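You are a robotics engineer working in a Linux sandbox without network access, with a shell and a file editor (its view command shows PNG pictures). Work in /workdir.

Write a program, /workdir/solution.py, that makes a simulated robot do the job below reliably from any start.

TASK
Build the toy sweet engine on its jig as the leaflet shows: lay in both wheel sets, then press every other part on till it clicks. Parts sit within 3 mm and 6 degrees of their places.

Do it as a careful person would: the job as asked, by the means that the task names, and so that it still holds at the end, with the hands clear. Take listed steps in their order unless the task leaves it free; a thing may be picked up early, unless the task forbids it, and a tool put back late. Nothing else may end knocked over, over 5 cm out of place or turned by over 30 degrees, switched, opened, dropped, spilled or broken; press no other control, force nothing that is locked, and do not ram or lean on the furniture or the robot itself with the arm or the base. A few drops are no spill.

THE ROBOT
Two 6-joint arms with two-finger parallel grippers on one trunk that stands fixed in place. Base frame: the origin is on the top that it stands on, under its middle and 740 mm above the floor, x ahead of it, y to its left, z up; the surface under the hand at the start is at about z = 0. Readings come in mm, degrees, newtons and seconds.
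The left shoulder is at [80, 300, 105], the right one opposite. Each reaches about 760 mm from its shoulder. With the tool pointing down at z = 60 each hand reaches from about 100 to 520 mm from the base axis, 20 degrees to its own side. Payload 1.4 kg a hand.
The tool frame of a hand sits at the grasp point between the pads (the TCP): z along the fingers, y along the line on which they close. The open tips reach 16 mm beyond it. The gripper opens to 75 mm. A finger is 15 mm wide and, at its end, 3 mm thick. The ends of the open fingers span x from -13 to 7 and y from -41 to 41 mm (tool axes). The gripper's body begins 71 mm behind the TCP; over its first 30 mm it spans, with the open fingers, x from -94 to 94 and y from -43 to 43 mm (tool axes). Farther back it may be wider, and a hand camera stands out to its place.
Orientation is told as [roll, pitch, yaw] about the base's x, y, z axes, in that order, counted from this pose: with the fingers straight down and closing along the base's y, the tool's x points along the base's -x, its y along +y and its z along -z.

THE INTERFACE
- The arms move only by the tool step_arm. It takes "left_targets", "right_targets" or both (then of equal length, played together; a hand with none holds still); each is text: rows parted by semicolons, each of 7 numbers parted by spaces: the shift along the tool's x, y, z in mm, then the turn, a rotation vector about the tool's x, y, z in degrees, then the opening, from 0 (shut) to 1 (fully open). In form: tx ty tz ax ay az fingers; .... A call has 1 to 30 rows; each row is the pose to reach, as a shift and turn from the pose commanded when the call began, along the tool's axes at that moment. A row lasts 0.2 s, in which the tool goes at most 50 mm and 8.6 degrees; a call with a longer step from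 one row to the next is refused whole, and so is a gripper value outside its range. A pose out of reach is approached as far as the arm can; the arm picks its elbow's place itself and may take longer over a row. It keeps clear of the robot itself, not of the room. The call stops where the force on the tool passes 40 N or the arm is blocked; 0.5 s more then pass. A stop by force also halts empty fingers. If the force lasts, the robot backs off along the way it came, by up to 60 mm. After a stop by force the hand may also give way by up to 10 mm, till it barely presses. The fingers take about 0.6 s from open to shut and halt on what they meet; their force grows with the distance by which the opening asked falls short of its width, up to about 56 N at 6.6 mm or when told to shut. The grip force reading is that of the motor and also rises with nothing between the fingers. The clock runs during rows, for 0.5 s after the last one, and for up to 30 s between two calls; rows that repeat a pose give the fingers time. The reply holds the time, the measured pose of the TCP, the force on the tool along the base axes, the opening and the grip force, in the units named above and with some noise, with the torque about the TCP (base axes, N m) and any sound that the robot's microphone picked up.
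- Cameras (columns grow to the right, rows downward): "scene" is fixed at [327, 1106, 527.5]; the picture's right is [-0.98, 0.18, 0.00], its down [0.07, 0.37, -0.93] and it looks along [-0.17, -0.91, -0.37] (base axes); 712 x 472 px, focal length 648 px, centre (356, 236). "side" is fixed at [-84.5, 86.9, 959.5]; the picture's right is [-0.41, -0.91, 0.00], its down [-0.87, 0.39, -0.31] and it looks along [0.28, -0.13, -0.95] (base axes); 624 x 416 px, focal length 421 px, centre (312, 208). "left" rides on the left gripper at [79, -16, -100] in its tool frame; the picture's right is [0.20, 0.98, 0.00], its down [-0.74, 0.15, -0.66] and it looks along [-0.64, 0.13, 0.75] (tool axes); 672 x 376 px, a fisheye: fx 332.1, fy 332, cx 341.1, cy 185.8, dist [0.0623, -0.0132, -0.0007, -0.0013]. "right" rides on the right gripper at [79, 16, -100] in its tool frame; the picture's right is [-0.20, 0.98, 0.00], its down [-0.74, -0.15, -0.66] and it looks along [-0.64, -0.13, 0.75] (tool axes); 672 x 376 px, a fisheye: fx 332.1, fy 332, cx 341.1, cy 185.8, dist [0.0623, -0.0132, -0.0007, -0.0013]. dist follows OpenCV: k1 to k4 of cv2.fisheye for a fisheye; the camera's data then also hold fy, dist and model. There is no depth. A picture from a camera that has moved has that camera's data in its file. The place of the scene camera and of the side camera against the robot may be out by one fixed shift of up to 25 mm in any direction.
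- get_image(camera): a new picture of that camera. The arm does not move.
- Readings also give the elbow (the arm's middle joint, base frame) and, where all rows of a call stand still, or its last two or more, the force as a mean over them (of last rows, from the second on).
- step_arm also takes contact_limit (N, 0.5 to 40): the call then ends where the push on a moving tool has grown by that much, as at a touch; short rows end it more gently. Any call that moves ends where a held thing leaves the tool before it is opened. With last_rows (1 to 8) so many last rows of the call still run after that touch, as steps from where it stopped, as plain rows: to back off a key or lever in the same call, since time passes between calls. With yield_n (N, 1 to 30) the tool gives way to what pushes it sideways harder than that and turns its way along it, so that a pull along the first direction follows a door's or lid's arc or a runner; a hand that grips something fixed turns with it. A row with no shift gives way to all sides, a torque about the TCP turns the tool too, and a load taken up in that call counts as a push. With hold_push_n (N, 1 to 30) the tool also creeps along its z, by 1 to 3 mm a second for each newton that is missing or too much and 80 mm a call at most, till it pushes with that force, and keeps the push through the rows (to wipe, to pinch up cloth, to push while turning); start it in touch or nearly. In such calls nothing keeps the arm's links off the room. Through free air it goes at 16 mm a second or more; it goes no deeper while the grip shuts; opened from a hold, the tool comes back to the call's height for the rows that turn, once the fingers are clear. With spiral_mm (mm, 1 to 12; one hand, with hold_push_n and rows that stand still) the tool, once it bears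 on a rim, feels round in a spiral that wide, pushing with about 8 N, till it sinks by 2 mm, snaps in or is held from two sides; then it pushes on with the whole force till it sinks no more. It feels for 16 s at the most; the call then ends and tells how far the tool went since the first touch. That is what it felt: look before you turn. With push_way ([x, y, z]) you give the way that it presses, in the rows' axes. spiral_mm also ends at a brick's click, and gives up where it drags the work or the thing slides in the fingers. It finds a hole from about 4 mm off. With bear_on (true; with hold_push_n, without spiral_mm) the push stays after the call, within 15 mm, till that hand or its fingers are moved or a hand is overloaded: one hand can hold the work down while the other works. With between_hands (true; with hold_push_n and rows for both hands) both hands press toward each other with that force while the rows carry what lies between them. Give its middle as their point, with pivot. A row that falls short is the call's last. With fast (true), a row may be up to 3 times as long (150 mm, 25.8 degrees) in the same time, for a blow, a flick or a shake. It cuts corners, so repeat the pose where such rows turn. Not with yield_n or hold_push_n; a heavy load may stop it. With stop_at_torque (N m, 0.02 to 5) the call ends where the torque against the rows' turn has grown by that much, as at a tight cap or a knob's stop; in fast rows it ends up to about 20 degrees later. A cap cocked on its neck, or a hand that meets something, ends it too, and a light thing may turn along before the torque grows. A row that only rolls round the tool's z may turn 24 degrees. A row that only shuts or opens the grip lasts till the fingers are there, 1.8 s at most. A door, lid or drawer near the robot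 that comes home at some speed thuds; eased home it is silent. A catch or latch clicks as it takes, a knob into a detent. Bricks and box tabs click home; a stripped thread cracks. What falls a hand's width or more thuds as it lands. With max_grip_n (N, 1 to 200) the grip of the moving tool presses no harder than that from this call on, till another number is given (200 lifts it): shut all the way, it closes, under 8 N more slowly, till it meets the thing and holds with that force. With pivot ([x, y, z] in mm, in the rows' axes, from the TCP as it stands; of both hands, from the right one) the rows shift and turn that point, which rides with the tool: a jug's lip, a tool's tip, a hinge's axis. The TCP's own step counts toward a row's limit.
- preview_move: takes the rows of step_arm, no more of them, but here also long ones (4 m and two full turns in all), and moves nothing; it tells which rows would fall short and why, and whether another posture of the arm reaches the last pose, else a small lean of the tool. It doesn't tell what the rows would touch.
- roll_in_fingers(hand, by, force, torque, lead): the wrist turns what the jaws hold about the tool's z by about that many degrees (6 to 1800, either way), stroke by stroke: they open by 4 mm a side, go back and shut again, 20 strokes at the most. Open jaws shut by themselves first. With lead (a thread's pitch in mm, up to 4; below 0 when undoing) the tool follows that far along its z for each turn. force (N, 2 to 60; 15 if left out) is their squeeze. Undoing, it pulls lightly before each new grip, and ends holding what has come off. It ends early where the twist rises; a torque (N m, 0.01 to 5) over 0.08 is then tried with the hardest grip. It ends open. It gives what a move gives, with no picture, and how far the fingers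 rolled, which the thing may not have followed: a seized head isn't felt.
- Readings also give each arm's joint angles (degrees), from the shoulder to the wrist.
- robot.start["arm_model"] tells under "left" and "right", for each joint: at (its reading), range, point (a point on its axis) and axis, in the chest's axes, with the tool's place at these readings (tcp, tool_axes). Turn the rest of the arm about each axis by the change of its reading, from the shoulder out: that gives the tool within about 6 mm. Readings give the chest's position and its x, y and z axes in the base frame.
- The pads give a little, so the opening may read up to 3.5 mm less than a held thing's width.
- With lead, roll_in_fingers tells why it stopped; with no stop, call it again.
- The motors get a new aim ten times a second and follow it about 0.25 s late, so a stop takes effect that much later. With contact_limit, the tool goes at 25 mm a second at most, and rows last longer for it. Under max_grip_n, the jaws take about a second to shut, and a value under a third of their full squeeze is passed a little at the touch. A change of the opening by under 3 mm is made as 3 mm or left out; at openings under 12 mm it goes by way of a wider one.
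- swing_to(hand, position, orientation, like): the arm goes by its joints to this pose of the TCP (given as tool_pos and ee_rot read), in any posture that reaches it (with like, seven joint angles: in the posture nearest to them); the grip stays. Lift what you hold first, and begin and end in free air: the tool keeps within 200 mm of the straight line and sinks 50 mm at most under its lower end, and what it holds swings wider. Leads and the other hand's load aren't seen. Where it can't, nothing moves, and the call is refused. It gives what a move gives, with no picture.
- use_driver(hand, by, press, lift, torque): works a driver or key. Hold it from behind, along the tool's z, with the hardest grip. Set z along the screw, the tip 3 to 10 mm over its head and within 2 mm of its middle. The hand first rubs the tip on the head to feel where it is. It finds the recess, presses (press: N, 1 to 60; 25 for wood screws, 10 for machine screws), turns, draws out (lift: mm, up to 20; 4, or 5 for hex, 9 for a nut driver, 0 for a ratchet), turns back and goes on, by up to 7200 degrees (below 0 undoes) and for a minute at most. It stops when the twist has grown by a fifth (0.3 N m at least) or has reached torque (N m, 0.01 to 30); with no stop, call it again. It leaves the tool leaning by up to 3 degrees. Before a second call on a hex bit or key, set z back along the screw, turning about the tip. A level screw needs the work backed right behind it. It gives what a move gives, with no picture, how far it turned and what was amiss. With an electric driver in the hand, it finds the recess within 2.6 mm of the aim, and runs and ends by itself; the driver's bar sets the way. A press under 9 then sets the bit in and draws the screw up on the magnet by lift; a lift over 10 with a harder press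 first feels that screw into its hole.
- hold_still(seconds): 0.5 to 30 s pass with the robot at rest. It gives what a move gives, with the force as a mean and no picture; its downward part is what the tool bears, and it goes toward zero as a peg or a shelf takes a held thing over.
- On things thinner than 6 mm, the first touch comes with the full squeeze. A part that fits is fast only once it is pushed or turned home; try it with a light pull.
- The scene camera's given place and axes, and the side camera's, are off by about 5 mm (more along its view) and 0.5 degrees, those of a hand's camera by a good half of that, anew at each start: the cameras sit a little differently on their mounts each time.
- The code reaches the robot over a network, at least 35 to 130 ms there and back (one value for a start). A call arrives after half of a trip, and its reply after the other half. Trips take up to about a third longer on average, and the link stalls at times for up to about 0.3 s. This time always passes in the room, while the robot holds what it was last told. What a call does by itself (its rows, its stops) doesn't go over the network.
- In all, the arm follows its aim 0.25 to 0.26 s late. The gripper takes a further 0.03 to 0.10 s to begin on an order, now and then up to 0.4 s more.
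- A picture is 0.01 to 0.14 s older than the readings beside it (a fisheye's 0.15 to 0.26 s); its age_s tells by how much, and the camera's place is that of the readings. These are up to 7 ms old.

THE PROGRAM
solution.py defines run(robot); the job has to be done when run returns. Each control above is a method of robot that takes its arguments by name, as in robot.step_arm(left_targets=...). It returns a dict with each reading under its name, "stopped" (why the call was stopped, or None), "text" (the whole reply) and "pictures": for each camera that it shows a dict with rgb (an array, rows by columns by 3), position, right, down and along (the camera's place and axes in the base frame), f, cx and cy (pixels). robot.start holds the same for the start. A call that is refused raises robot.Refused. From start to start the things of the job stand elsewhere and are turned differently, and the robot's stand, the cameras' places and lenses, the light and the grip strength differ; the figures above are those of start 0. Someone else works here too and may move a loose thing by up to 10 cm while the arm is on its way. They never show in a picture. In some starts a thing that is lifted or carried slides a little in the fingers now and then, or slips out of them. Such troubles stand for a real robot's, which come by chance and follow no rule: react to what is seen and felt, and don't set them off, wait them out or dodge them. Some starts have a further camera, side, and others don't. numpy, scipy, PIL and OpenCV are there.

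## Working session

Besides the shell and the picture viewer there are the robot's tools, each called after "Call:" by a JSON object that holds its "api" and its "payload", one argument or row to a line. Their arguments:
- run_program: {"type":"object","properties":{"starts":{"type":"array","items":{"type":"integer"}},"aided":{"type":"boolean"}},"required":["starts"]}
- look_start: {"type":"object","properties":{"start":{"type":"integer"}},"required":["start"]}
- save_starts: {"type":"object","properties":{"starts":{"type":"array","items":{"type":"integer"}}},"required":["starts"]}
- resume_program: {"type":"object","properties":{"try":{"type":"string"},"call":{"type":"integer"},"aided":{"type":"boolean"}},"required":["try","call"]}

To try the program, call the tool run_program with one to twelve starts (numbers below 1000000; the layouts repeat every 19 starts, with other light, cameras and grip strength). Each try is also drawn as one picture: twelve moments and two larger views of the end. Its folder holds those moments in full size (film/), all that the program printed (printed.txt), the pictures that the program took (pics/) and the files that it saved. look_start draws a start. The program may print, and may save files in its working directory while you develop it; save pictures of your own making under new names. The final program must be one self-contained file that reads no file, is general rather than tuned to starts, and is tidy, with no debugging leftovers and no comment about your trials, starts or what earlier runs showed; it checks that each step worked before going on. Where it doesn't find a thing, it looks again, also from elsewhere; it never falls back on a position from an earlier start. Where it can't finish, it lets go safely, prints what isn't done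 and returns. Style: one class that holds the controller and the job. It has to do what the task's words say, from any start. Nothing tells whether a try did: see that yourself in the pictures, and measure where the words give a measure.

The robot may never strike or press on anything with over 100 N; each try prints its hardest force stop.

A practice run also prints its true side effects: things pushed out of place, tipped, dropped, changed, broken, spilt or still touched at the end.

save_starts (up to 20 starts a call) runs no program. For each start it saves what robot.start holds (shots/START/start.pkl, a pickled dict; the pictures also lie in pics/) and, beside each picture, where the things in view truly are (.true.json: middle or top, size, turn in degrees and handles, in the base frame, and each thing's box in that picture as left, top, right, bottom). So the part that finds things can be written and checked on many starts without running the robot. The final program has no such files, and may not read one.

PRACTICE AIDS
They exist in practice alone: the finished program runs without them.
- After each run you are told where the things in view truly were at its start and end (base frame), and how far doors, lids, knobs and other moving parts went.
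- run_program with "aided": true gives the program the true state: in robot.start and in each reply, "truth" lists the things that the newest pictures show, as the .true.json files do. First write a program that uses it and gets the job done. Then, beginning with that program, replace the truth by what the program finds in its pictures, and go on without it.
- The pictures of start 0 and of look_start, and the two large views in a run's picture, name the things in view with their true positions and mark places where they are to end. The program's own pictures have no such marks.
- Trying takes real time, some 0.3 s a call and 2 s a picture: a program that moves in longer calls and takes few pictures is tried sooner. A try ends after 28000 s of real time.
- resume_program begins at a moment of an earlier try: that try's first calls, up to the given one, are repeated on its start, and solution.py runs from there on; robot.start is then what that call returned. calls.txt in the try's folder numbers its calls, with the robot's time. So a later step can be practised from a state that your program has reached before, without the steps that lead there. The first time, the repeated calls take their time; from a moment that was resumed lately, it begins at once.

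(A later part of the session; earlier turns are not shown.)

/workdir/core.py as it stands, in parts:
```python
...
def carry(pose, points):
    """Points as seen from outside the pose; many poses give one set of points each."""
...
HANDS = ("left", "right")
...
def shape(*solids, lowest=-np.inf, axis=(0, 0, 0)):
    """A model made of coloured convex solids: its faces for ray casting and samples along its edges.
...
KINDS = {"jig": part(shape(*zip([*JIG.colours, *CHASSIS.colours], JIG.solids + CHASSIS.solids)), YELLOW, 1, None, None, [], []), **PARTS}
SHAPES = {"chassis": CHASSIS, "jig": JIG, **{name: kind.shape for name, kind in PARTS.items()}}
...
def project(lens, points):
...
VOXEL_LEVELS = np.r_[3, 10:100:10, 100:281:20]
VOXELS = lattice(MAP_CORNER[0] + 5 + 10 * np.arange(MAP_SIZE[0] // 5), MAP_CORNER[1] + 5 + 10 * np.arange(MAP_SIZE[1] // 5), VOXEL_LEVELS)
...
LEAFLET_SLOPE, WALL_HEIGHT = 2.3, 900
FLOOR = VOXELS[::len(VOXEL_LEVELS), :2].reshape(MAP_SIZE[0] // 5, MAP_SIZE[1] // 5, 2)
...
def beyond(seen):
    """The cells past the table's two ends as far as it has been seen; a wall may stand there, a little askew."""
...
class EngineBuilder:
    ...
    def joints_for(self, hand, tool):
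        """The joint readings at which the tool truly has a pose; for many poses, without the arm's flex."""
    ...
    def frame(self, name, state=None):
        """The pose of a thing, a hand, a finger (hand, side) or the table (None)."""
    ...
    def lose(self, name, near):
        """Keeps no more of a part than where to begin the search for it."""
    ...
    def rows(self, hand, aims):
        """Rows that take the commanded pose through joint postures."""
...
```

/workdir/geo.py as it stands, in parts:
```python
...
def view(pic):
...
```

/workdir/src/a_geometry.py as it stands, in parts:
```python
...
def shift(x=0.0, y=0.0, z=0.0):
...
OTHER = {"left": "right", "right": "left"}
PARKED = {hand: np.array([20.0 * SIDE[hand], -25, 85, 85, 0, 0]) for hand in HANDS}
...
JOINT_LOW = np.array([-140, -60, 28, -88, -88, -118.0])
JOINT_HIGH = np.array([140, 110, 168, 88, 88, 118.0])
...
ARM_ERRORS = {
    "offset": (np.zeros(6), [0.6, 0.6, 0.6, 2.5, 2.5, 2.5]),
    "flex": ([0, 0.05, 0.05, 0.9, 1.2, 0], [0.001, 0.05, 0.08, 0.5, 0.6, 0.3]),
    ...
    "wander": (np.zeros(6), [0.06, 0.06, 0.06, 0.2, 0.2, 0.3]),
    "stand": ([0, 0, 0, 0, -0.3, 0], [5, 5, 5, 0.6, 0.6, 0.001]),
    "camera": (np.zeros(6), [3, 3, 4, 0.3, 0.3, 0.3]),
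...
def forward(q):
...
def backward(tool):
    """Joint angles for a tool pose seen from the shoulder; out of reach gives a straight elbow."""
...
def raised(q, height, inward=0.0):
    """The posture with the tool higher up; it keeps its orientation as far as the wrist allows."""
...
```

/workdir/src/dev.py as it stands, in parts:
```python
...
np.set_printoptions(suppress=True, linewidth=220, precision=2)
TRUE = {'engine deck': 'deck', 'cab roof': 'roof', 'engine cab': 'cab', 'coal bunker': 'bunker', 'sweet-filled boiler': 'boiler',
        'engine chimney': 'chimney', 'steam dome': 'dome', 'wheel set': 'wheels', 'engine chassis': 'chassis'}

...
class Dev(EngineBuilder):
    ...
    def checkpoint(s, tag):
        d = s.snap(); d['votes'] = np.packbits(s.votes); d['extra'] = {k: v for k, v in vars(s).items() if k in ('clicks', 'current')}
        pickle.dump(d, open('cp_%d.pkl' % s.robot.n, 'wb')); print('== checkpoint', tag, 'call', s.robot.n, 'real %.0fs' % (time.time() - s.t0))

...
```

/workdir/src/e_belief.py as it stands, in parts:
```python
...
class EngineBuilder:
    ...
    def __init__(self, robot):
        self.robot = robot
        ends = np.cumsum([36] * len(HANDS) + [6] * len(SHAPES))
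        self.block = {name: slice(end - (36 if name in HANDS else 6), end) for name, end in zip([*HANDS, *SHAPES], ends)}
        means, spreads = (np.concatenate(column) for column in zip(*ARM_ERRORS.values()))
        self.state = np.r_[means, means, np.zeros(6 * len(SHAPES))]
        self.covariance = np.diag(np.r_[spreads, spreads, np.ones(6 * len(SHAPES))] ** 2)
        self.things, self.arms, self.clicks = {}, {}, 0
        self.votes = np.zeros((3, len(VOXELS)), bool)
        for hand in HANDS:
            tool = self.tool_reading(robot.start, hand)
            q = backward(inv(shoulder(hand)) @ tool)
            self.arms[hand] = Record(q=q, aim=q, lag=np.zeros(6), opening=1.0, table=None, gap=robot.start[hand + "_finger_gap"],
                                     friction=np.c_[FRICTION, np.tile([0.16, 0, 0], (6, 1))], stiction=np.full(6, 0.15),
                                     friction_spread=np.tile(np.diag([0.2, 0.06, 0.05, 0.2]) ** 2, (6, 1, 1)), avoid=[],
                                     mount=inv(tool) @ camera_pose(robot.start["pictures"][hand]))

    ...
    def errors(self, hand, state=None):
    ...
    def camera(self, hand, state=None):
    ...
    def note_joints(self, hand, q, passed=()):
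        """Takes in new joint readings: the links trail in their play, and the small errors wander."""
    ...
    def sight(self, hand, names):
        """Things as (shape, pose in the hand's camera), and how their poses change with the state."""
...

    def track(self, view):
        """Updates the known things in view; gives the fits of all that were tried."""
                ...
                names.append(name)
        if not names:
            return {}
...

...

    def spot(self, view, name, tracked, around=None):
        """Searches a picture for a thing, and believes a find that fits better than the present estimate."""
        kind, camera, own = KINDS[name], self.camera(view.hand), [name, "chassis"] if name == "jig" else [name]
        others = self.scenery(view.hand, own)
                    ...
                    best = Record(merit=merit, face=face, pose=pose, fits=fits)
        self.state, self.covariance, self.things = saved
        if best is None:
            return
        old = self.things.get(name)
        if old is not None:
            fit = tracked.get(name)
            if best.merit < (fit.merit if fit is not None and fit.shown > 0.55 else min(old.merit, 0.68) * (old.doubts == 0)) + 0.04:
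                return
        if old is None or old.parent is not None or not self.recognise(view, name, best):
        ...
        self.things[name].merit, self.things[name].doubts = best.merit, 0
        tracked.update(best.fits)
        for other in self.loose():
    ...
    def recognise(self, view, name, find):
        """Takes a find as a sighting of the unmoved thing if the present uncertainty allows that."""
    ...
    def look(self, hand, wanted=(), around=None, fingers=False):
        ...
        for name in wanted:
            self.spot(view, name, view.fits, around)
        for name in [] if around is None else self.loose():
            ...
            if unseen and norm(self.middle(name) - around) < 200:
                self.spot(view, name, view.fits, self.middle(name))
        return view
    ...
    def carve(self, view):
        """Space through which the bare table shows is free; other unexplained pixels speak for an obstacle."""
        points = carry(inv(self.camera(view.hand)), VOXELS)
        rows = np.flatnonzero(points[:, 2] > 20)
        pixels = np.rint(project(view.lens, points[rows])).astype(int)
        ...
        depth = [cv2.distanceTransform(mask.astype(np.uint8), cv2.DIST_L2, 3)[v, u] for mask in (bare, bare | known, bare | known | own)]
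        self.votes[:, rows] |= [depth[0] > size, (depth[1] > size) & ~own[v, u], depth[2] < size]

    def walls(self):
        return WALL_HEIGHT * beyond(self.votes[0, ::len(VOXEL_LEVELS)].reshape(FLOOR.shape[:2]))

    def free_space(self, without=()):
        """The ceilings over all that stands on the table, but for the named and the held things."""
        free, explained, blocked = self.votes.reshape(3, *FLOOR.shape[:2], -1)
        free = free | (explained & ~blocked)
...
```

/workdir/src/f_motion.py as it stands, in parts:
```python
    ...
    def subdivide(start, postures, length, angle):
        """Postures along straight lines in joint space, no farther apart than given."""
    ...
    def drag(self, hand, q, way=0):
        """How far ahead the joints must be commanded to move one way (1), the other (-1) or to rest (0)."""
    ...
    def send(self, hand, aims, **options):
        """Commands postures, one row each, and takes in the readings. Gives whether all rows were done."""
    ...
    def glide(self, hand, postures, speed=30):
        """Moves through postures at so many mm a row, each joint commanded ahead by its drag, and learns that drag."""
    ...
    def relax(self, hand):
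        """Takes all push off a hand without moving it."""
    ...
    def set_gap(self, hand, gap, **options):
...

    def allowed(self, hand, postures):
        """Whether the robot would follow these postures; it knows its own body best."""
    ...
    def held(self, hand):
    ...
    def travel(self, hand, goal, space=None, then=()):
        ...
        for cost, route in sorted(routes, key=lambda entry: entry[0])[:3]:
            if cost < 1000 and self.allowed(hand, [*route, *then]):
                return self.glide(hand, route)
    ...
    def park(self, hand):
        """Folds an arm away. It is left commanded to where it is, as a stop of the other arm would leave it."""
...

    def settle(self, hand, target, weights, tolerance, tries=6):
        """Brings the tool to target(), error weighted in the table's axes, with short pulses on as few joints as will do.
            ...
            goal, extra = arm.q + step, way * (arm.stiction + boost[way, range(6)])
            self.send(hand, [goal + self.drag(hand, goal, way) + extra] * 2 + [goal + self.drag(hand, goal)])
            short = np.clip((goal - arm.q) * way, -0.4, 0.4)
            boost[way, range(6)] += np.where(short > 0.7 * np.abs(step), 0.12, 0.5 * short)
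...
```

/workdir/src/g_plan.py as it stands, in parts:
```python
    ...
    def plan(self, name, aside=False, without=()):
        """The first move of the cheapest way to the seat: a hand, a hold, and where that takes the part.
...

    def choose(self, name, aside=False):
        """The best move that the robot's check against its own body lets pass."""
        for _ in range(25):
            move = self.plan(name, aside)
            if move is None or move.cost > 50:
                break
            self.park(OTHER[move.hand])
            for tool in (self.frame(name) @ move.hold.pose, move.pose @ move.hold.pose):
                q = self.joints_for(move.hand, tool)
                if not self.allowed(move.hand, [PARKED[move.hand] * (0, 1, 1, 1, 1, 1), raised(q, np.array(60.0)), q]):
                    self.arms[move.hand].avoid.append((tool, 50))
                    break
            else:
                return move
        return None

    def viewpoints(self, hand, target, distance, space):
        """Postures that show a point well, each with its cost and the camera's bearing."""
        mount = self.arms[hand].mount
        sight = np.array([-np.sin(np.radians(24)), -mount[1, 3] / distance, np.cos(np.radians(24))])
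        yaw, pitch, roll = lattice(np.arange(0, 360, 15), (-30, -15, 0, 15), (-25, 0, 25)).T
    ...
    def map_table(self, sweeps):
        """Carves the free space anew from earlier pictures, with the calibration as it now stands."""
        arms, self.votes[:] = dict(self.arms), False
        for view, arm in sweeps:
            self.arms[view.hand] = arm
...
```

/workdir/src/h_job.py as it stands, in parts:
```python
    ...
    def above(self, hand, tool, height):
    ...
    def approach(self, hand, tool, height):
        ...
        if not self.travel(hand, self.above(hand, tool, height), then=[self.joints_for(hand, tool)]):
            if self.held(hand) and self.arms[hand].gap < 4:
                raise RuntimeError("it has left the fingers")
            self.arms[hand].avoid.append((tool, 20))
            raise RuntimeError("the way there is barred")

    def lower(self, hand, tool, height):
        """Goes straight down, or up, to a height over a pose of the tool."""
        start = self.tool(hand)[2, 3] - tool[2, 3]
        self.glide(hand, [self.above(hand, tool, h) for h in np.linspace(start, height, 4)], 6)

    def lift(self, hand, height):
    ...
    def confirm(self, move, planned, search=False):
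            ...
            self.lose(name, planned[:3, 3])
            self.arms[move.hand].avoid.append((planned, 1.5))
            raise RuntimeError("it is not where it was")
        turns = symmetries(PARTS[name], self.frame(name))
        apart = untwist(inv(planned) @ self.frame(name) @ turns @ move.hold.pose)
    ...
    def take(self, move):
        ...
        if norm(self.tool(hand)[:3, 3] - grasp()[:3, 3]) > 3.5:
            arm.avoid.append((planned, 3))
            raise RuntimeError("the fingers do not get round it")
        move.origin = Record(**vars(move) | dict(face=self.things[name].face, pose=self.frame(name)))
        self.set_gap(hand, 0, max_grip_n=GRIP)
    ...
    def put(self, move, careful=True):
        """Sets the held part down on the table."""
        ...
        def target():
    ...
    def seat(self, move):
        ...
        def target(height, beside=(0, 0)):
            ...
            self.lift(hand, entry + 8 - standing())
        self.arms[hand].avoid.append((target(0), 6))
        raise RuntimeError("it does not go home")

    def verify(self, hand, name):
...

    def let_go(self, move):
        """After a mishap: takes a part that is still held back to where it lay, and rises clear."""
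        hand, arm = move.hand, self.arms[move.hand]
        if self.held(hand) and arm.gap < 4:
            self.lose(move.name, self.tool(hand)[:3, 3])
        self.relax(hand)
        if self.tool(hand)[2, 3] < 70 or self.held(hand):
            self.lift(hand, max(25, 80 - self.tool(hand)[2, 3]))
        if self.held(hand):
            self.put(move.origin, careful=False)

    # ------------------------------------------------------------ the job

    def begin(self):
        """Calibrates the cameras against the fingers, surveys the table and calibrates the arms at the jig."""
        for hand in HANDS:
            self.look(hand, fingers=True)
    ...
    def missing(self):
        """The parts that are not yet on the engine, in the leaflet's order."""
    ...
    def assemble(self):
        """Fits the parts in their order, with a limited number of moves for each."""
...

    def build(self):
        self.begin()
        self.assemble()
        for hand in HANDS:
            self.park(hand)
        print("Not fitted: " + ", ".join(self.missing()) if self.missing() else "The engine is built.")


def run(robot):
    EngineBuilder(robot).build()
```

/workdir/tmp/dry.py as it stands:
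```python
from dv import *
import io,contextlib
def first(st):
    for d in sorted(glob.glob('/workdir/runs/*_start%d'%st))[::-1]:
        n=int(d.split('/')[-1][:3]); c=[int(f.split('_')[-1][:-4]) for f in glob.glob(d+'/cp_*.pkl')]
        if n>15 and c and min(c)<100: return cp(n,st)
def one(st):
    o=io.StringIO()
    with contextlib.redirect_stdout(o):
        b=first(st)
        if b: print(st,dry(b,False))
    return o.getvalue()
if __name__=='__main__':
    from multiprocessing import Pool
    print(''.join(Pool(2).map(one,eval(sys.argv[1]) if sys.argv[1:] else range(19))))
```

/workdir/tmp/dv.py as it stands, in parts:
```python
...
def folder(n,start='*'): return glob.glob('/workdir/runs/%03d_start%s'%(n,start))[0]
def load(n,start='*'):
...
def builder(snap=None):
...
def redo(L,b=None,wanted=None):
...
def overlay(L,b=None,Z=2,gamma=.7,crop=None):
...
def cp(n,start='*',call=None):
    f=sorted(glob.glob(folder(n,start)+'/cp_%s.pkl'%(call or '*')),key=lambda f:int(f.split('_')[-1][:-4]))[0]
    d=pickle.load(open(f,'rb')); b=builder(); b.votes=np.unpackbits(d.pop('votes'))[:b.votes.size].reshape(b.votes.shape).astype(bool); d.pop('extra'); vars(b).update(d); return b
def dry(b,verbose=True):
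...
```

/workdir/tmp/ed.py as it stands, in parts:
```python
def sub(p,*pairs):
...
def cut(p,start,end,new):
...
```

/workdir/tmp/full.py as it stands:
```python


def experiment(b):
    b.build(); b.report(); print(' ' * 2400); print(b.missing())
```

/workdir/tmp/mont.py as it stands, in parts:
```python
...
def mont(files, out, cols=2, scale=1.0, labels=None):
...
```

```bash
cd /workdir && cp -r src tmp/src_v2 && cat > tmp/p.py <<'E'
from ed import *
# 1. table seen only in steep views
sub('e_belief.py',
"""        self.votes = np.zeros((3, len(VOXELS)), bool)
""","""        self.votes, self.table_seen = np.zeros((3, len(VOXELS)), bool), np.zeros(FLOOR.shape[:2], bool)
""",
"""        points = carry(inv(self.camera(view.hand)), VOXELS)
""","""        camera = self.camera(view.hand)
        points = carry(inv(camera), VOXELS)
""",
"""depth[2] < size]

    def walls(self):
        return WALL_HEIGHT * beyond(self.votes[0, ::len(VOXEL_LEVELS)].reshape(FLOOR.shape[:2]))
""","""depth[2] < size]
        ground = rows[(depth[0] > size) & (rows % len(VOXEL_LEVELS) == 0)]
        steep = norm(VOXELS[ground, :2] - camera[:2, 3], axis=1) < camera[2, 3]
        self.table_seen.flat[ground[steep] // len(VOXEL_LEVELS)] = True

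    def walls(self):
        return WALL_HEIGHT * beyond(self.table_seen)
""")
sub('g_plan.py',"""        arms, self.votes[:] = dict(self.arms), False
""","""        arms, self.votes[:], self.table_seen[:] = dict(self.arms), False, False
""")
# 2. vague things are searched for, not tracked
cut('e_belief.py','    def track(self, view):','        if not names:','''    def in_view(self, view, name):
        middle = carry(inv(self.camera(view.hand)), self.middle(name))
        margin = view.lens["f"] * SHAPES[name].radius / norm(middle) * 0.6
        return norm(middle) < 520 and middle[2] > 0 and np.all(np.abs(project(view.lens, middle) - view.size / 2) < view.size / 2 + margin)

    def vague(self, view, name):
        """Whether a thing's place in the picture is too uncertain for its edges to be told apart."""
        jacobian = self.sight(view.hand, [name])[1][:3]
        return np.trace(jacobian @ self.covariance @ jacobian.T) > 9 ** 2

    def track(self, view):
        """Updates the known things in view; gives the fits of all that were tried."""
        names = [name for name in self.things if self.in_view(view, name)]
        for name in sorted(names, key=lambda name: -SHAPES[name].radius):
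            find = self.things[name].parent is None and self.vague(view, name) and self.search(view, name, self.middle(name))
            if find:
                self.recognise(view, name, find)
        names = [name for name in names if not self.vague(view, name)]
''')
cut('e_belief.py','    def spot(self, view','        kind, camera, own','''    def search(self, view, name, around):
        """The pose on the table at which a thing fits a picture best, if it fits anywhere."""
''')
sub('e_belief.py',"""        self.state, self.covariance, self.things = saved
        if best is None:
""","""        self.state, self.covariance, self.things = saved
        return best

    def spot(self, view, name, around):
        \"\"\"Searches a picture for a thing, and believes a find that fits better than the present estimate.\"\"\"
        best = self.search(view, name, around)
        if best is None:
""","fit = tracked.get(name)","fit = view.fits.get(name)","tracked.update(best.fits)","view.fits.update(best.fits)",
"self.spot(view, name, view.fits, around)","self.spot(view, name, around)",
"self.spot(view, name, view.fits, self.middle(name))","self.spot(view, name, self.middle(name))")
sub('dev.py',"if k in ('clicks', 'current')","if k in ('clicks', 'current', 'table_seen')")
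E
cd tmp && python3 p.py && cd .. && ./mk.sh tmp/full.py && python3 - <<'E'
import re
s=open('/workdir/tmp/dv.py').read()
s=s.replace("d.pop('extra'); vars(b).update(d); return b","b.table_seen=d.pop('extra').get('table_seen',b.votes[0,::len(VOXEL_LEVELS)].reshape(FLOOR.shape[:2])); vars(b).update(d); return b")
open('/workdir/tmp/dv.py','w').write(s)
E
cat > tmp/sv.py <<'E'
# replays the survey + jig inspection of a run with the current code
from dv import *
import io,contextlib
TR={'engine deck': 'deck', 'cab roof': 'roof', 'engine cab': 'cab', 'coal bunker': 'bunker', 'sweet-filled boiler': 'boiler','engine chimney': 'chimney', 'steam dome': 'dome', 'wheel set': 'wheels', 'engine chassis': 'chassis'}
def replay(n,st,verbose=False):
    G=load(n,st); end=min(int(f.split('_')[-1][:-4]) for f in glob.glob(folder(n,st)+'/cp_*.pkl'))
    b=builder(G['looks'][0]['before']); sweeps=[]; truth={}
    for L in G['looks']:
        if L['n']>end: break
        h=L['hand']; a=L['before']['arms'][h]; t=b.arms[h].table; b.note_joints(h,a.q); b.arms[h]=copy.deepcopy(a); b.arms[h].table=t
        t=time.time(); old=set(b.things)
        w=sorted([name for name in KINDS if name not in b.things or b.things[name].parent is None],key=lambda n:n in b.things) if len(L['wanted'])>3 else None
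        _,v=redo(L,b,w)
        if not L['fingers']: b.carve(v)
        if w: sweeps.append((v,copy.copy(b.arms[h])))
        W=b.walls()[31]; ys=FLOOR[31,:,1][W==0]
        if verbose: print(L['n'],h[0],'az %.0f'%a.q[0],'%.1fs'%(time.time()-t),' '.join('%s:%.2f'%(n[:5],f.presence) for n,f in v.fits.items()),set(b.things)-old or '','walls',ys.min(),ys.max())
        for t in L['truth']:
            if t['name'] in TR: truth[(TR[t['name']],round(t['centre'][0]/20),round(t['centre'][1]/20))]=np.array(t['centre'])
    b.map_table(sweeps)
    err={n:min((b.middle(n)-c for k,c in truth.items() if k[0]==n.split()[-1]),key=norm)[:2] for n in b.things if n!='jig'}
    m=np.median(list(err.values()),0)
    W=b.walls()[31]; ys=FLOOR[31,:,1][W==0]
    print(st,'missing',set(KINDS)-set(b.things),'shift',m,'worst %.1f'%max(norm(e-m) for e in err.values()),'walls',ys.min(),ys.max(),'off',[b.errors(h).offset.round(1).tolist() for h in HANDS])
    return b
def one(a):
    o=io.StringIO()
    with contextlib.redirect_stdout(o): replay(*a)
    return o.getvalue()
if __name__=='__main__':
    from multiprocessing import Pool
    print(''.join(Pool(2).map(one,[(int(sys.argv[1]),s,len(sys.argv)>3) for s in eval(sys.argv[2])])))
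E
time OMP_NUM_THREADS=1 python3 tmp/sv.py 17 "[12,14]" v
```

```text
1 l az -1 0.1s   walls -435.0 435.0
3 r az 1 0.1s   walls -435.0 435.0
9 l az -60 1.2s boile:0.71 cab:0.67 roof:0.82 chimn:0.70 {'chimney', 'boiler', 'roof', 'cab'} walls -435.0 435.0
12 l az -35 2.5s boile:0.79 deck:0.78 bunke:0.65 dome:0.72 {'bunker', 'dome', 'deck'} walls -435.0 435.0
15 l az -10 3.8s bunke:0.68 dome:0.66 front:0.57 rear :0.52 {'front wheels', 'rear wheels'} walls -435.0 435.0
18 l az 15 1.3s bunke:0.71 front:0.56 rear :0.65 chimn:0.83  walls -435.0 435.0
23 r az 60 3.0s roof:0.85 chimn:0.73  walls -435.0 435.0
26 r az 35 3.8s boile:0.82 cab:0.80 roof:0.90 chimn:0.83 deck:0.89 dome:0.63 rear :0.67 jig:0.96 chass:0.77 {'chassis', 'jig'} walls -435.0 435.0
29 r az 10 3.0s boile:0.82 cab:0.75 roof:0.87 deck:0.87 jig:0.95 chass:0.65  walls -435.0 435.0
32 r az -15 1.2s boile:0.77 cab:0.75 roof:0.90  walls -435.0 435.0
35 r az -40 1.0s boile:0.65 cab:0.64 roof:0.79  walls -545.0 435.0
38 r az -61 0.8s cab:0.74 roof:0.45  walls -555.0 435.0
46 r az 60 0.4s chimn:0.81 deck:0.96 bunke:0.80 dome:0.92 front:0.55 rear :0.72 jig:0.94 chass:0.85  walls -555.0 435.0
49 r az 52 0.4s boile:0.90 cab:0.90 roof:0.93 chimn:0.80 deck:0.88 dome:0.91 rear :0.76 jig:0.81 chass:0.91  walls -555.0 435.0
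53 r az 75 0.5s boile:0.78 cab:0.89 roof:0.91 chimn:0.78 bunke:0.63 front:0.58 jig:0.95 chass:0.83  walls -555.0 435.0
12 missing set() shift [9.49 0.88] worst 2.5 walls -555.0 435.0 off [[0.1, 0.1, -0.1, -1.5, -1.1, 0.2], [0.2, 0.0, -0.0, -4.5, -0.8, -3.0]]
1 l az -1 0.2s   walls -435.0 435.0
3 r az 1 0.1s   walls -435.0 435.0
9 l az -61 1.3s front:0.60 boile:0.73 cab:0.79 bunke:0.75 roof:0.87 chimn:0.82 {'front wheels', 'chimney', 'roof', 'bunker', 'boiler', 'cab'} walls -435.0 435.0
12 l az -34 2.7s front:0.69 boile:0.72 jig:0.94 chass:0.86 deck:0.91 {'chassis', 'jig', 'deck'} walls -435.0 435.0
15 l az -9 2.3s front:0.54 boile:0.66 jig:0.96 chass:0.67 deck:0.76 dome:0.70 {'dome'} walls -435.0 435.0
18 l az 15 1.3s front:0.58 boile:0.69 jig:0.86 chass:0.76 dome:0.63 rear :0.62 {'rear wheels'} walls -435.0 435.0
21 l az 40 1.6s front:0.59 jig:0.68 chass:0.82 rear :0.63  walls -435.0 585.0
24 l az 65 0.6s front:0.49 rear :0.55  walls -435.0 655.0
27 l az 90 0.7s front:0.57 rear :0.70  walls -435.0 705.0
30 l az 115 0.9s   walls -435.0 705.0
36 r az 60 3.5s front:0.60 boile:0.78 cab:0.00 bunke:0.76 roof:0.00 chimn:0.87 jig:0.90 chass:0.77 deck:0.85 rear :0.67 dome:0.73  walls -435.0 705.0
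39 r az 35 4.5s boile:0.73 cab:0.00 bunke:0.77 roof:0.00 chimn:0.91 jig:0.97 chass:0.59 deck:0.91 dome:0.63  walls -435.0 705.0
42 r az 10 3.0s boile:0.75 cab:0.00 bunke:0.67 roof:0.00 chimn:0.87 jig:0.96 chass:0.62  walls -435.0 705.0
45 r az -15 2.6s boile:0.75 cab:0.00 bunke:0.73 roof:0.93 chimn:0.88 jig:0.78  walls -435.0 705.0
48 r az -40 1.3s cab:0.74 bunke:0.72 roof:0.87 chimn:0.85 jig:0.82 chass:0.85 boile:0.79  walls -525.0 705.0
52 r az 56 0.4s cab:0.88 roof:0.63 chimn:0.89 jig:0.92 chass:0.82 deck:0.96 dome:0.82 rear :0.85  walls -525.0 705.0
56 r az 70 0.6s front:0.00 boile:0.52 bunke:0.61 chimn:0.93 jig:0.89 chass:0.77 deck:0.78 dome:0.76 rear :0.63  walls -525.0 705.0
59 r az 63 0.4s front:0.64 boile:0.83 jig:0.95 chass:0.85 deck:0.92 dome:0.00 rear :0.58  walls -525.0 705.0
65 l az -52 0.6s front:0.72 roof:0.34 jig:0.89 chass:0.78 deck:0.90 dome:0.77 rear :0.67  walls -525.0 705.0
69 l az -65 0.5s front:0.67 boile:0.70 cab:0.79 bunke:0.00 roof:0.69 chimn:0.00 jig:0.86 chass:0.82  walls -525.0 705.0
72 l az -57 0.5s boile:0.72 cab:0.00 bunke:0.74 roof:0.65 chimn:0.76 jig:0.86 chass:0.77 deck:0.88 dome:0.69  walls -525.0 705.0
14 missing set() shift [-8.03  1.86] worst 7.0 walls -525.0 705.0 off [[-0.7, 0.4, -0.2, -1.2, 0.4, 1.6], [-1.1, 0.4, 0.4, 6.2, -1.4, 1.2]]

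real	0m31.732s
user	0m51.306s
sys	0m0.435s
```

```bash
cd /workdir && cat > tmp/t.py <<'E'
from dv import *
G=load(17,14)
b=builder(G['looks'][0]['before']); ims=[]
for L in G['looks']:
    if L['n']>60: break
    h=L['hand']; a=L['before']['arms'][h]; t=b.arms[h].table; b.note_joints(h,a.q); b.arms[h]=copy.deepcopy(a); b.arms[h].table=t
    w=sorted([name for name in KINDS if name not in b.things or b.things[name].parent is None],key=lambda n:n in b.things) if len(L['wanted'])>3 else None
    _,v=redo(L,b,w)
    print(L['n'],h[0],{k:x.round(1).tolist() for k,x in vars(b.errors(h)).items() if k in('offset','stand','camera')},{n[:4]:round(f.surprise) for n,f in v.fits.items()})
    if L['n'] in (9,36,39,48,52,56): ims.append(overlay(L,copy.deepcopy(b),Z=1))
    if L['n'] in (9,30): print({n:(b.middle(n).round(),b.things[n].face) for n in b.things})
    if L['n']==36: print([(t['name'],t['centre'],t['tilt']) for t in L['truth']])
mont(ims,'/workdir/tmp/a.png',2,1)
E
python3 tmp/t.py
```

```text
1 l {'offset': [0.0, -0.0, -0.0, 0.0, -0.0, -0.0], 'stand': [0.0, 0.0, 0.0, 0.0, -0.3, 0.0], 'camera': [3.6, -0.7, -0.1, 0.1, 0.1, -0.1]} {}
3 r {'offset': [0.0, 0.0, 0.0, 0.0, 0.0, 0.0], 'stand': [0.0, 0.0, 0.0, -0.0, -0.3, -0.0], 'camera': [2.3, 0.6, 5.5, -0.1, 0.1, 0.2]} {}
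9 l {'offset': [-0.0, -0.2, -0.1, -1.2, 0.5, 0.9], 'stand': [-0.5, 1.4, -0.6, -0.2, -0.3, -0.0], 'camera': [3.7, -0.6, -0.1, 0.1, 0.1, -0.1]} {'fron': 0, 'boil': 0, 'cab': 1, 'bunk': 0, 'roof': 0, 'chim': 0}
{'front wheels': (array([127., 169.,  14.]), 0), 'boiler': (array([113.,  -1.,  15.]), 1), 'cab': (array([ 246., -313.,   16.]), 1), 'bunker': (array([  55., -123.,   10.]), 1), 'roof': (array([ 247., -219.,    6.]), 0), 'chimney': (array([ 135., -158.,    9.]), 1)}
12 l {'offset': [0.0, -0.1, -0.1, -0.7, 0.5, 1.9], 'stand': [-0.1, 1.1, 1.5, 0.1, -0.7, 0.0], 'camera': [3.7, -0.6, -0.2, 0.1, 0.1, -0.1]} {'fron': 0, 'boil': 0, 'jig': 3, 'chas': 2, 'deck': 0}
15 l {'offset': [-0.0, 0.2, -0.2, -1.3, 0.7, 1.7], 'stand': [-0.2, 2.0, 3.1, 0.3, -0.6, -0.0], 'camera': [3.6, -0.6, -0.2, 0.1, 0.1, -0.1]} {'fron': 4, 'boil': 3, 'jig': 6, 'chas': 4, 'deck': 4, 'dome': 0}
18 l {'offset': [-0.1, 0.4, -0.1, -1.4, 0.7, 1.6], 'stand': [-0.3, 2.2, 3.4, 0.2, -0.8, -0.0], 'camera': [3.6, -0.6, -0.2, 0.1, 0.1, -0.1]} {'fron': 1, 'boil': 0, 'jig': 1, 'chas': 1, 'dome': 0, 'rear': 0}
21 l {'offset': [-0.1, 0.4, -0.1, -1.5, 0.7, 1.7], 'stand': [-0.2, 2.3, 3.4, 0.2, -0.8, -0.0], 'camera': [3.6, -0.6, -0.2, 0.1, 0.1, -0.1]} {'fron': 0, 'jig': 0, 'chas': 0, 'rear': 0}
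24 l {'offset': [-0.1, 0.3, -0.1, -1.4, 0.6, 1.7], 'stand': [-0.2, 2.4, 3.1, 0.2, -0.7, -0.0], 'camera': [3.6, -0.6, -0.2, 0.1, 0.1, -0.1]} {'fron': 1, 'rear': 1}
27 l {'offset': [-0.1, 0.4, -0.1, -1.4, 0.6, 1.6], 'stand': [-0.2, 2.4, 3.1, 0.2, -0.8, -0.0], 'camera': [3.6, -0.6, -0.2, 0.1, 0.1, -0.1]} {'fron': 0, 'rear': 0}
30 l {'offset': [-0.1, 0.4, -0.1, -1.4, 0.6, 1.6], 'stand': [-0.2, 2.4, 3.1, 0.2, -0.8, -0.0], 'camera': [3.6, -0.6, -0.2, 0.1, 0.1, -0.1]} {}
{'front wheels': (array([131., 166.,  14.]), 0), 'boiler': (array([113.,  -4.,  15.]), 1), 'cab': (array([ 244., -321.,   16.]), 1), 'bunker': (array([  54., -126.,   10.]), 1), 'roof': (array([ 247., -226.,    6.]), 0), 'chimney': (array([ 134., -163.,    9.]), 1), 'jig': (array([233.,  12.,  10.]), 0), 'chassis': (array([233.,  17.,  24.]), 0), 'deck': (array([358.,  53.,   7.]), 0), 'dome': (array([376., 191.,   8.]), 1), 'rear wheels': (array([271., 198.,  14.]), 0)}
36 r {'offset': [-0.4, 0.4, 0.3, 4.6, -0.4, 2.0], 'stand': [9.3, -4.0, 0.9, 0.1, 0.5, -0.0], 'camera': [2.5, 0.7, 5.5, -0.0, 0.1, 0.2]} {'fron': 2, 'boil': 1, 'cab': 0, 'bunk': 2, 'roof': 0, 'chim': 0, 'jig': 7, 'chas': 5, 'deck': 7, 'rear': 4, 'dome': 0}
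[('wheel set', [127.0, 163.0, 14.0], 11), ('wheel set', [266.0, 196.0, 14.0], 11), ('engine deck', [353.0, 52.0, 8.0], 0), ('sweet-filled boiler', [110.0, -7.0, 15.0], 80), ('engine cab', [241.0, -324.0, 16.0], 90), ('cab roof', [244.0, -229.0, 7.0], 0), ('coal bunker', [51.0, -128.0, 11.0], 90), ('engine chimney', [130.0, -165.0, 9.0], 81), ('steam dome', [369.0, 189.0, 8.0], 90), ('engine chassis', [229.0, 15.0, 24.0], 0), ('filling nozzle', [221.0, 433.0, 20.0], 0), ('filling nozzle', [267.0, 433.0, 20.0], 0), ('filling nozzle', [313.0, 433.0, 20.0], 0), ('straw magazine', [273.0, 278.0, 32.0], 0), ('spill pan', [283.0, 353.0, 9.0], 0), ('nozzle drying block', [313.0, 433.0, 12.0], 0)]
39 r {'offset': [-0.6, 0.3, 0.4, 5.6, -1.3, 2.3], 'stand': [11.6, -2.4, -0.7, 0.2, -0.4, -0.0], 'camera': [2.5, 0.7, 5.5, -0.0, 0.1, 0.2]} {'boil': 5, 'cab': 0, 'bunk': 5, 'roof': 0, 'chim': 4, 'jig': 5, 'chas': 5, 'deck': 3, 'dome': 1}
42 r {'offset': [-0.7, 0.5, 0.4, 5.6, -1.5, 2.3], 'stand': [12.1, -2.6, -0.0, 0.3, -0.7, -0.0], 'camera': [2.5, 0.7, 5.5, -0.0, 0.1, 0.2]} {'boil': 1, 'cab': 0, 'bunk': 1, 'roof': 0, 'chim': 1, 'jig': 1, 'chas': 1}
45 r {'offset': [-0.8, 0.5, 0.4, 5.7, -1.1, 1.9], 'stand': [12.3, -2.1, -0.6, 0.4, -0.6, -0.0], 'camera': [2.5, 0.7, 5.5, -0.0, 0.1, 0.2]} {'boil': 2, 'cab': 0, 'bunk': 0, 'roof': 0, 'chim': 2, 'jig': 2}
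48 r {'offset': [-0.7, 0.5, 0.5, 5.8, -1.0, 2.0], 'stand': [12.5, -2.1, -1.2, 0.4, -0.6, -0.0], 'camera': [2.5, 0.7, 5.5, -0.0, 0.1, 0.2]} {'cab': 2, 'bunk': 1, 'roof': 1, 'chim': 1, 'jig': 1, 'chas': 1, 'boil': 0}
52 r {'offset': [-1.0, 0.4, 0.4, 6.0, -1.0, 1.5], 'stand': [13.5, -1.5, -1.6, 0.3, -0.7, -0.0], 'camera': [2.5, 0.7, 5.7, -0.0, 0.1, 0.2]} {'cab': 1, 'roof': 2, 'chim': 2, 'jig': 4, 'chas': 4, 'deck': 4, 'dome': 3, 'rear': 3}
56 r {'offset': [-1.2, 0.4, 0.3, 6.3, -1.4, 1.1], 'stand': [14.1, -1.2, -1.9, 0.3, -0.7, -0.0], 'camera': [2.1, 0.2, 5.6, -0.3, 0.2, 0.3]} {'fron': 0, 'boil': 1, 'bunk': 2, 'chim': 0, 'jig': 2, 'chas': 1, 'deck': 2, 'dome': 2, 'rear': 1}
59 r {'offset': [-1.1, 0.4, 0.4, 6.2, -1.4, 1.2], 'stand': [14.0, -1.2, -1.7, 0.3, -0.7, -0.0], 'camera': [2.1, 0.2, 5.5, -0.3, 0.2, 0.3]} {'fron': 1, 'boil': 1, 'jig': 1, 'chas': 1, 'deck': 1, 'dome': 0, 'rear': 0}
```

View /workdir/tmp/a.png

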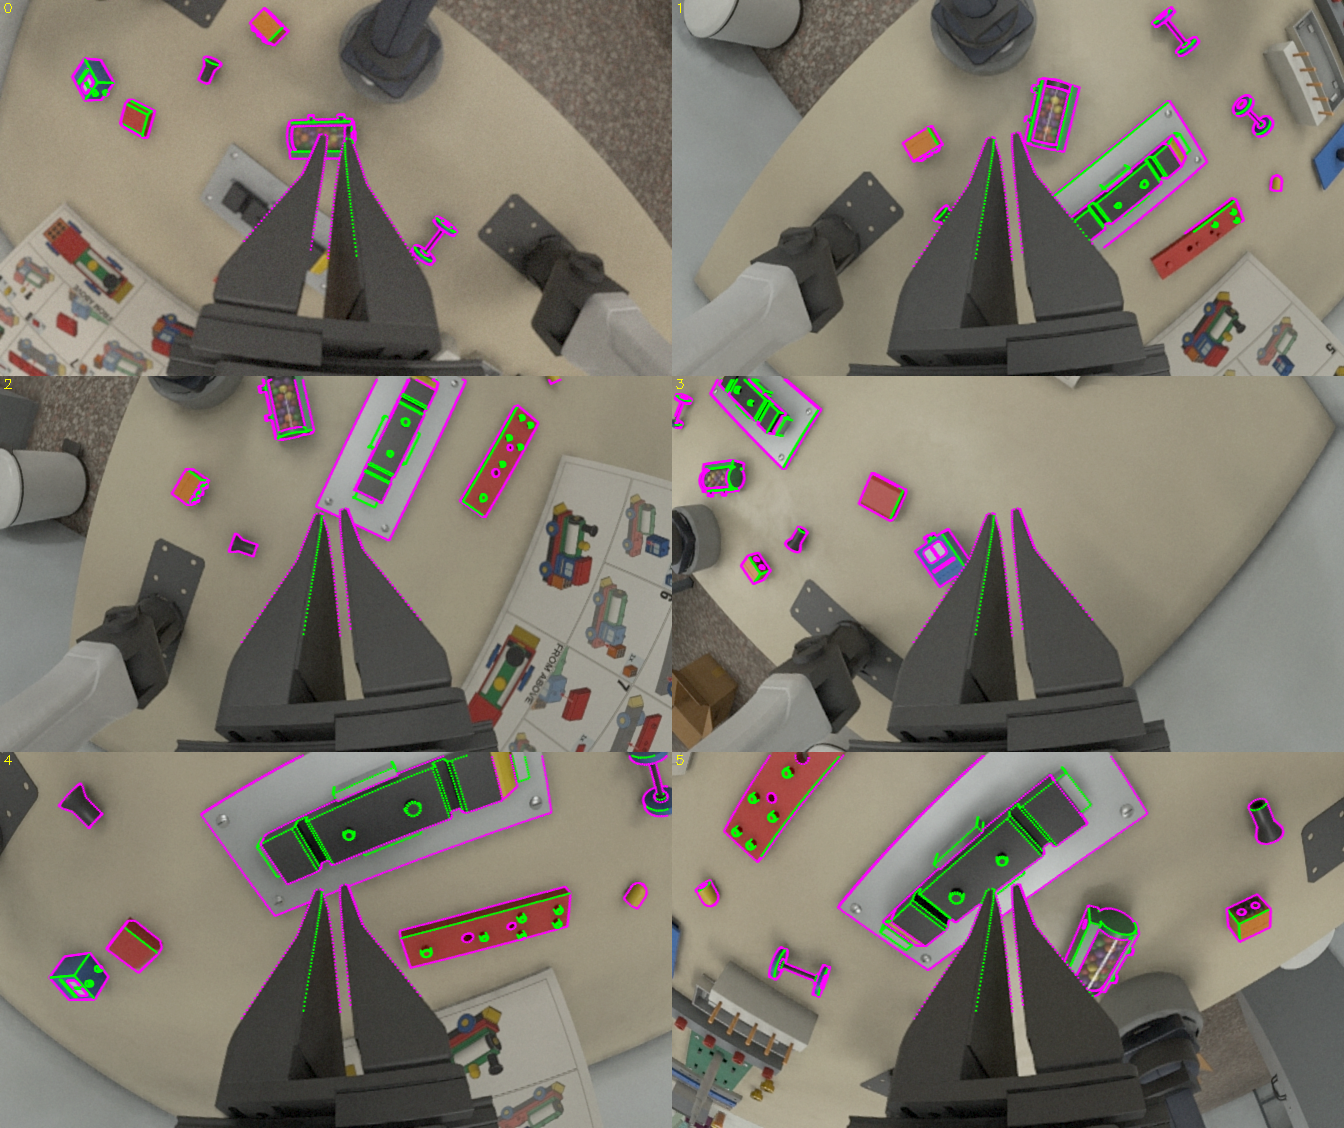

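```bash
cd /workdir && cat > tmp/p.py <<'E'
from ed import *
sub('a_geometry.py','[0.6, 0.6, 0.6, 2.5, 2.5, 2.5]','[0.6, 0.6, 0.6, 3, 3, 3]','[5, 5, 5, 0.6, 0.6, 0.001]','[6, 6, 5, 0.6, 0.6, 0.001]')
cut('f_motion.py','    def allowed(','        try:','''    def allowed(self, hand, postures, margin=0):
        """Whether the robot would follow these postures, with a margin round the last; it knows its own body best."""
        path = self.subdivide(self.arms[hand].aim, postures, 50, 12)
        path = [path[k] for k in np.unique(np.linspace(0, len(path) - 1, 25).round().astype(int))]
        if margin:
            beside = shift(margin * np.array([1, 0, -1, 0]), margin * np.array([0, 1, 0, -1]), -margin)
            path += list(backward(beside @ forward(path[-1])).clip(JOINT_LOW, JOINT_HIGH))
''')
sub('f_motion.py',"self.allowed(hand, [*route, *then])","self.allowed(hand, [*route, *then], 2)",
"""            self.send(hand, [goal + self.drag(hand, goal, way) + extra] * 2 + [goal + self.drag(hand, goal)])
""","""            if not self.send(hand, [goal + self.drag(hand, goal, way) + extra] * 2 + [goal + self.drag(hand, goal)]):
                raise self.setback(hand, tool, 6, "the arm is held up")
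""",
"""    def settle(self""","""    def setback(self, hand, tool, penalty, reason):
        \"\"\"An error to raise, after which the planner shuns this pose of the tool.\"\"\"
        self.arms[hand].avoid.append((tool, penalty))
        return RuntimeError("it has left the fingers" if self.held(hand) and self.arms[hand].gap < 4 else reason)

    def settle(self""")
cut('f_motion.py','        self.arms[hand].avoid.append((tool, penalty))','    def settle(','''        if self.held(hand) and self.arms[hand].gap < 4:
            return RuntimeError("it has left the fingers")
        self.arms[hand].avoid.append((tool, penalty))
        return RuntimeError(reason)

''')
cut('h_job.py','            if self.held(hand) and self.arms[hand].gap < 4:\n                raise','    def lower','''            raise self.setback(hand, tool, 20, "the way there is barred")

''')
sub('h_job.py',"""        self.glide(hand, [self.above(hand, tool, h) for h in np.linspace(start, height, 4)], 6)
""","""        if not self.glide(hand, [self.above(hand, tool, h) for h in np.linspace(start, height, 4)], 6):
            raise self.setback(hand, tool, 6, "the arm is held up")
""",
"""            self.arms[move.hand].avoid.append((planned, 1.5))
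            raise RuntimeError("it is not where it was")
""","""            raise self.setback(move.hand, planned, 1.5, "it is not where it was")
""","""            arm.avoid.append((planned, 3))
            raise RuntimeError("the fingers do not get round it")
""","""            raise self.setback(hand, planned, 3, "the fingers do not get round it")
""","""            arm.avoid.append((planned, 3))
            raise RuntimeError("the fingers missed it")
""","""            raise self.setback(hand, planned, 3, "the fingers missed it")
""","""        self.arms[hand].avoid.append((target(0), 6))
        raise RuntimeError("it does not go home")
""","""        raise self.setback(hand, target(0), 6, "it does not go home")
""")
cut('g_plan.py','    def choose(','    def viewpoints','''    def choose(self, name, aside=False):
        """The best move that the robot's check against its own body lets pass, if it can be with room to spare."""
        tight = []
        for _ in range(40):
            move = self.plan(name, aside)
            if move is None or move.cost > 50:
                break
            self.park(OTHER[move.hand])
            for tool in (self.frame(name) @ move.hold.pose, move.pose @ move.hold.pose):
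                q = self.joints_for(move.hand, tool)
                way = [PARKED[move.hand] * (0, 1, 1, 1, 1, 1), raised(q, np.array(60.0)), q]
                if not any(np.allclose(tool, other) for other in tight) and not self.allowed(move.hand, way, 9):
                    tight.append(tool)
                    self.arms[move.hand].avoid.append((tool, 3 if self.allowed(move.hand, way, 4) else 50))
                    break
            else:
                return move
        return None

''')
cut('h_job.py','    def build(self):','def run(robot)','''    def build(self):
        try:
            self.begin()
            self.assemble()
        except (RuntimeError, self.robot.Refused) as trouble:
            print(f"Giving up: {trouble}")
        for hand in HANDS:
            with suppress(self.robot.Refused):
                self.park(hand)
        print("Not fitted: " + ", ".join(self.missing()) if self.missing() else "The engine is built.")


''')
cut('h_job.py','    def let_go(self','    # ------------------------------------------------------------ the job','''    def let_go(self, move):
        """After a mishap: rises clear, and takes a part that is still held back to where it lay."""
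        hand, arm = move.hand, self.arms[move.hand]
        for attempt in range(4):
            if self.held(hand) and (arm.gap < 4 or attempt == 3):
                self.set_gap(hand, move.hold.gap)
                self.lose(move.name, self.tool(hand)[:3, 3])
            self.relax(hand)
            if self.tool(hand)[2, 3] < 70 or (self.held(hand) and not attempt):
                self.lift(hand, max(25, 80 - self.tool(hand)[2, 3]))
            if not self.held(hand):
                return
            with suppress(RuntimeError, self.robot.Refused):
                self.put(move.origin, careful=False)

''')
E
cd tmp && python3 p.py && cd .. && ./mk.sh tmp/full.py && time OMP_NUM_THREADS=1 python3 tmp/sv.py 17 "[0,1,2,3,5,6,7,8,10,13,14]" && OMP_NUM_THREADS=1 python3 tmp/dry.py
```

```text
0 missing set() shift [-8.1  -0.59] worst 4.6 walls -455.0 705.0 off [[0.6, 0.2, 0.6, 2.7, 0.5, -1.6], [0.5, -0.1, 0.0, -0.5, -0.7, 1.3]]
1 missing set() shift [-12.32  -6.28] worst 1.0 walls -595.0 705.0 off [[0.2, 0.4, -0.1, 3.8, 2.3, -3.7], [0.1, 0.7, 0.2, 2.4, -1.1, -0.1]]
2 missing set() shift [-1.14  2.67] worst 4.2 walls -535.0 705.0 off [[0.2, 0.0, -0.0, 2.3, -2.3, -0.3], [0.3, 0.3, -0.1, -1.9, -2.3, -1.6]]
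3 missing set() shift [ 2.07 -0.31] worst 1.8 walls -545.0 705.0 off [[-0.1, 0.3, -0.1, -0.7, -1.4, -3.3], [-0.3, 0.3, -0.1, -1.1, -1.9, -1.9]]
5 missing set() shift [6.3  4.11] worst 3.9 walls -505.0 705.0 off [[1.0, 0.2, 0.1, 0.9, 1.4, 1.4], [0.1, 0.0, -0.4, -4.3, -1.8, 4.2]]
6 missing set() shift [-3.2   2.46] worst 2.8 walls -515.0 665.0 off [[-0.0, 0.2, -0.2, 1.4, 0.2, 4.7], [0.6, 0.8, -0.2, 0.3, 1.1, 3.4]]
7 missing set() shift [6.23 0.76] worst 1.5 walls -435.0 705.0 off [[0.2, 0.1, 0.2, -1.9, 1.4, 1.7], [-0.2, 0.6, -0.0, -1.2, -0.2, 2.0]]
8 missing set() shift [ 0.14 -0.35] worst 2.6 walls -665.0 705.0 off [[-0.5, 0.0, 0.2, -2.2, 0.1, 0.7], [-0.6, 0.6, 0.2, 1.5, -0.2, -0.8]]
10 missing {'jig'} shift [ 1.81 -1.28] worst 3.6 walls -565.0 705.0 off [[-0.3, 0.4, -0.1, -2.3, 0.8, 1.4], [-0.4, -0.1, 0.0, 0.6, 0.6, -3.5]]
13 missing set() shift [5.22 5.56] worst 5.1 walls -705.0 705.0 off [[0.6, 0.3, 0.1, 2.0, 0.1, 2.9], [0.5, 0.7, -0.2, -2.2, -0.2, 0.6]]
14 missing set() shift [-8.03  1.86] worst 7.0 walls -525.0 705.0 off [[-0.7, 0.4, -0.2, -1.2, 0.4, 1.6], [-1.1, 0.4, 0.4, 6.2, -1.4, 1.2]]

0 [2, 1, 1, 3, 2, 2, 1, 2, 3]
  cab           NONE
1 [1, 1, 1, 3, 1, 3, 1, 3, 3]
2 [1, 1, 1, 3, 2, 3, 1, 2, 3]
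3 [1, 1, 1, 2, 3, 3, 1, 3, 3]
  roof          | r w38 pick-0 c17.5 f2(130,-500)0 | r w38 pick40 c13.1 f1(123,-501)-46 | r w38 pick-40 c6.7 f0(130,-499)42 | r w38 pick0 c0.2 SEAT-0
4 [1, 2, 1, 2, 2, 2, 4, 3, 2]
5 [1, 1, 1, 3, 2, 2, 1, 2, 2]
6 [1, 1, 1, 2, 3, 2, 1, 2, 2]
  chimney       NONE
7 [1, 1, 2, 2, 3, 2, 1, 1, 2]
8 [1, 1, 2, 2, 2, 2, 1, 2, 2]
10 [1, 1, 1, 2, 2, 2, 1, 2, 2]
12 [1, 1, 1, 2, 2, 3, 1, 2, 2]
  deck          NONE
13 [1, 1, 1, 2, 2, 3, 1, 2, 2]
  cab           NONE
  roof          NONE
14 [1, 1, 1, 3, 1, 3, 1, 2, 3]

real	2m35.467s
user	4m32.832s
sys	0m1.710s
```

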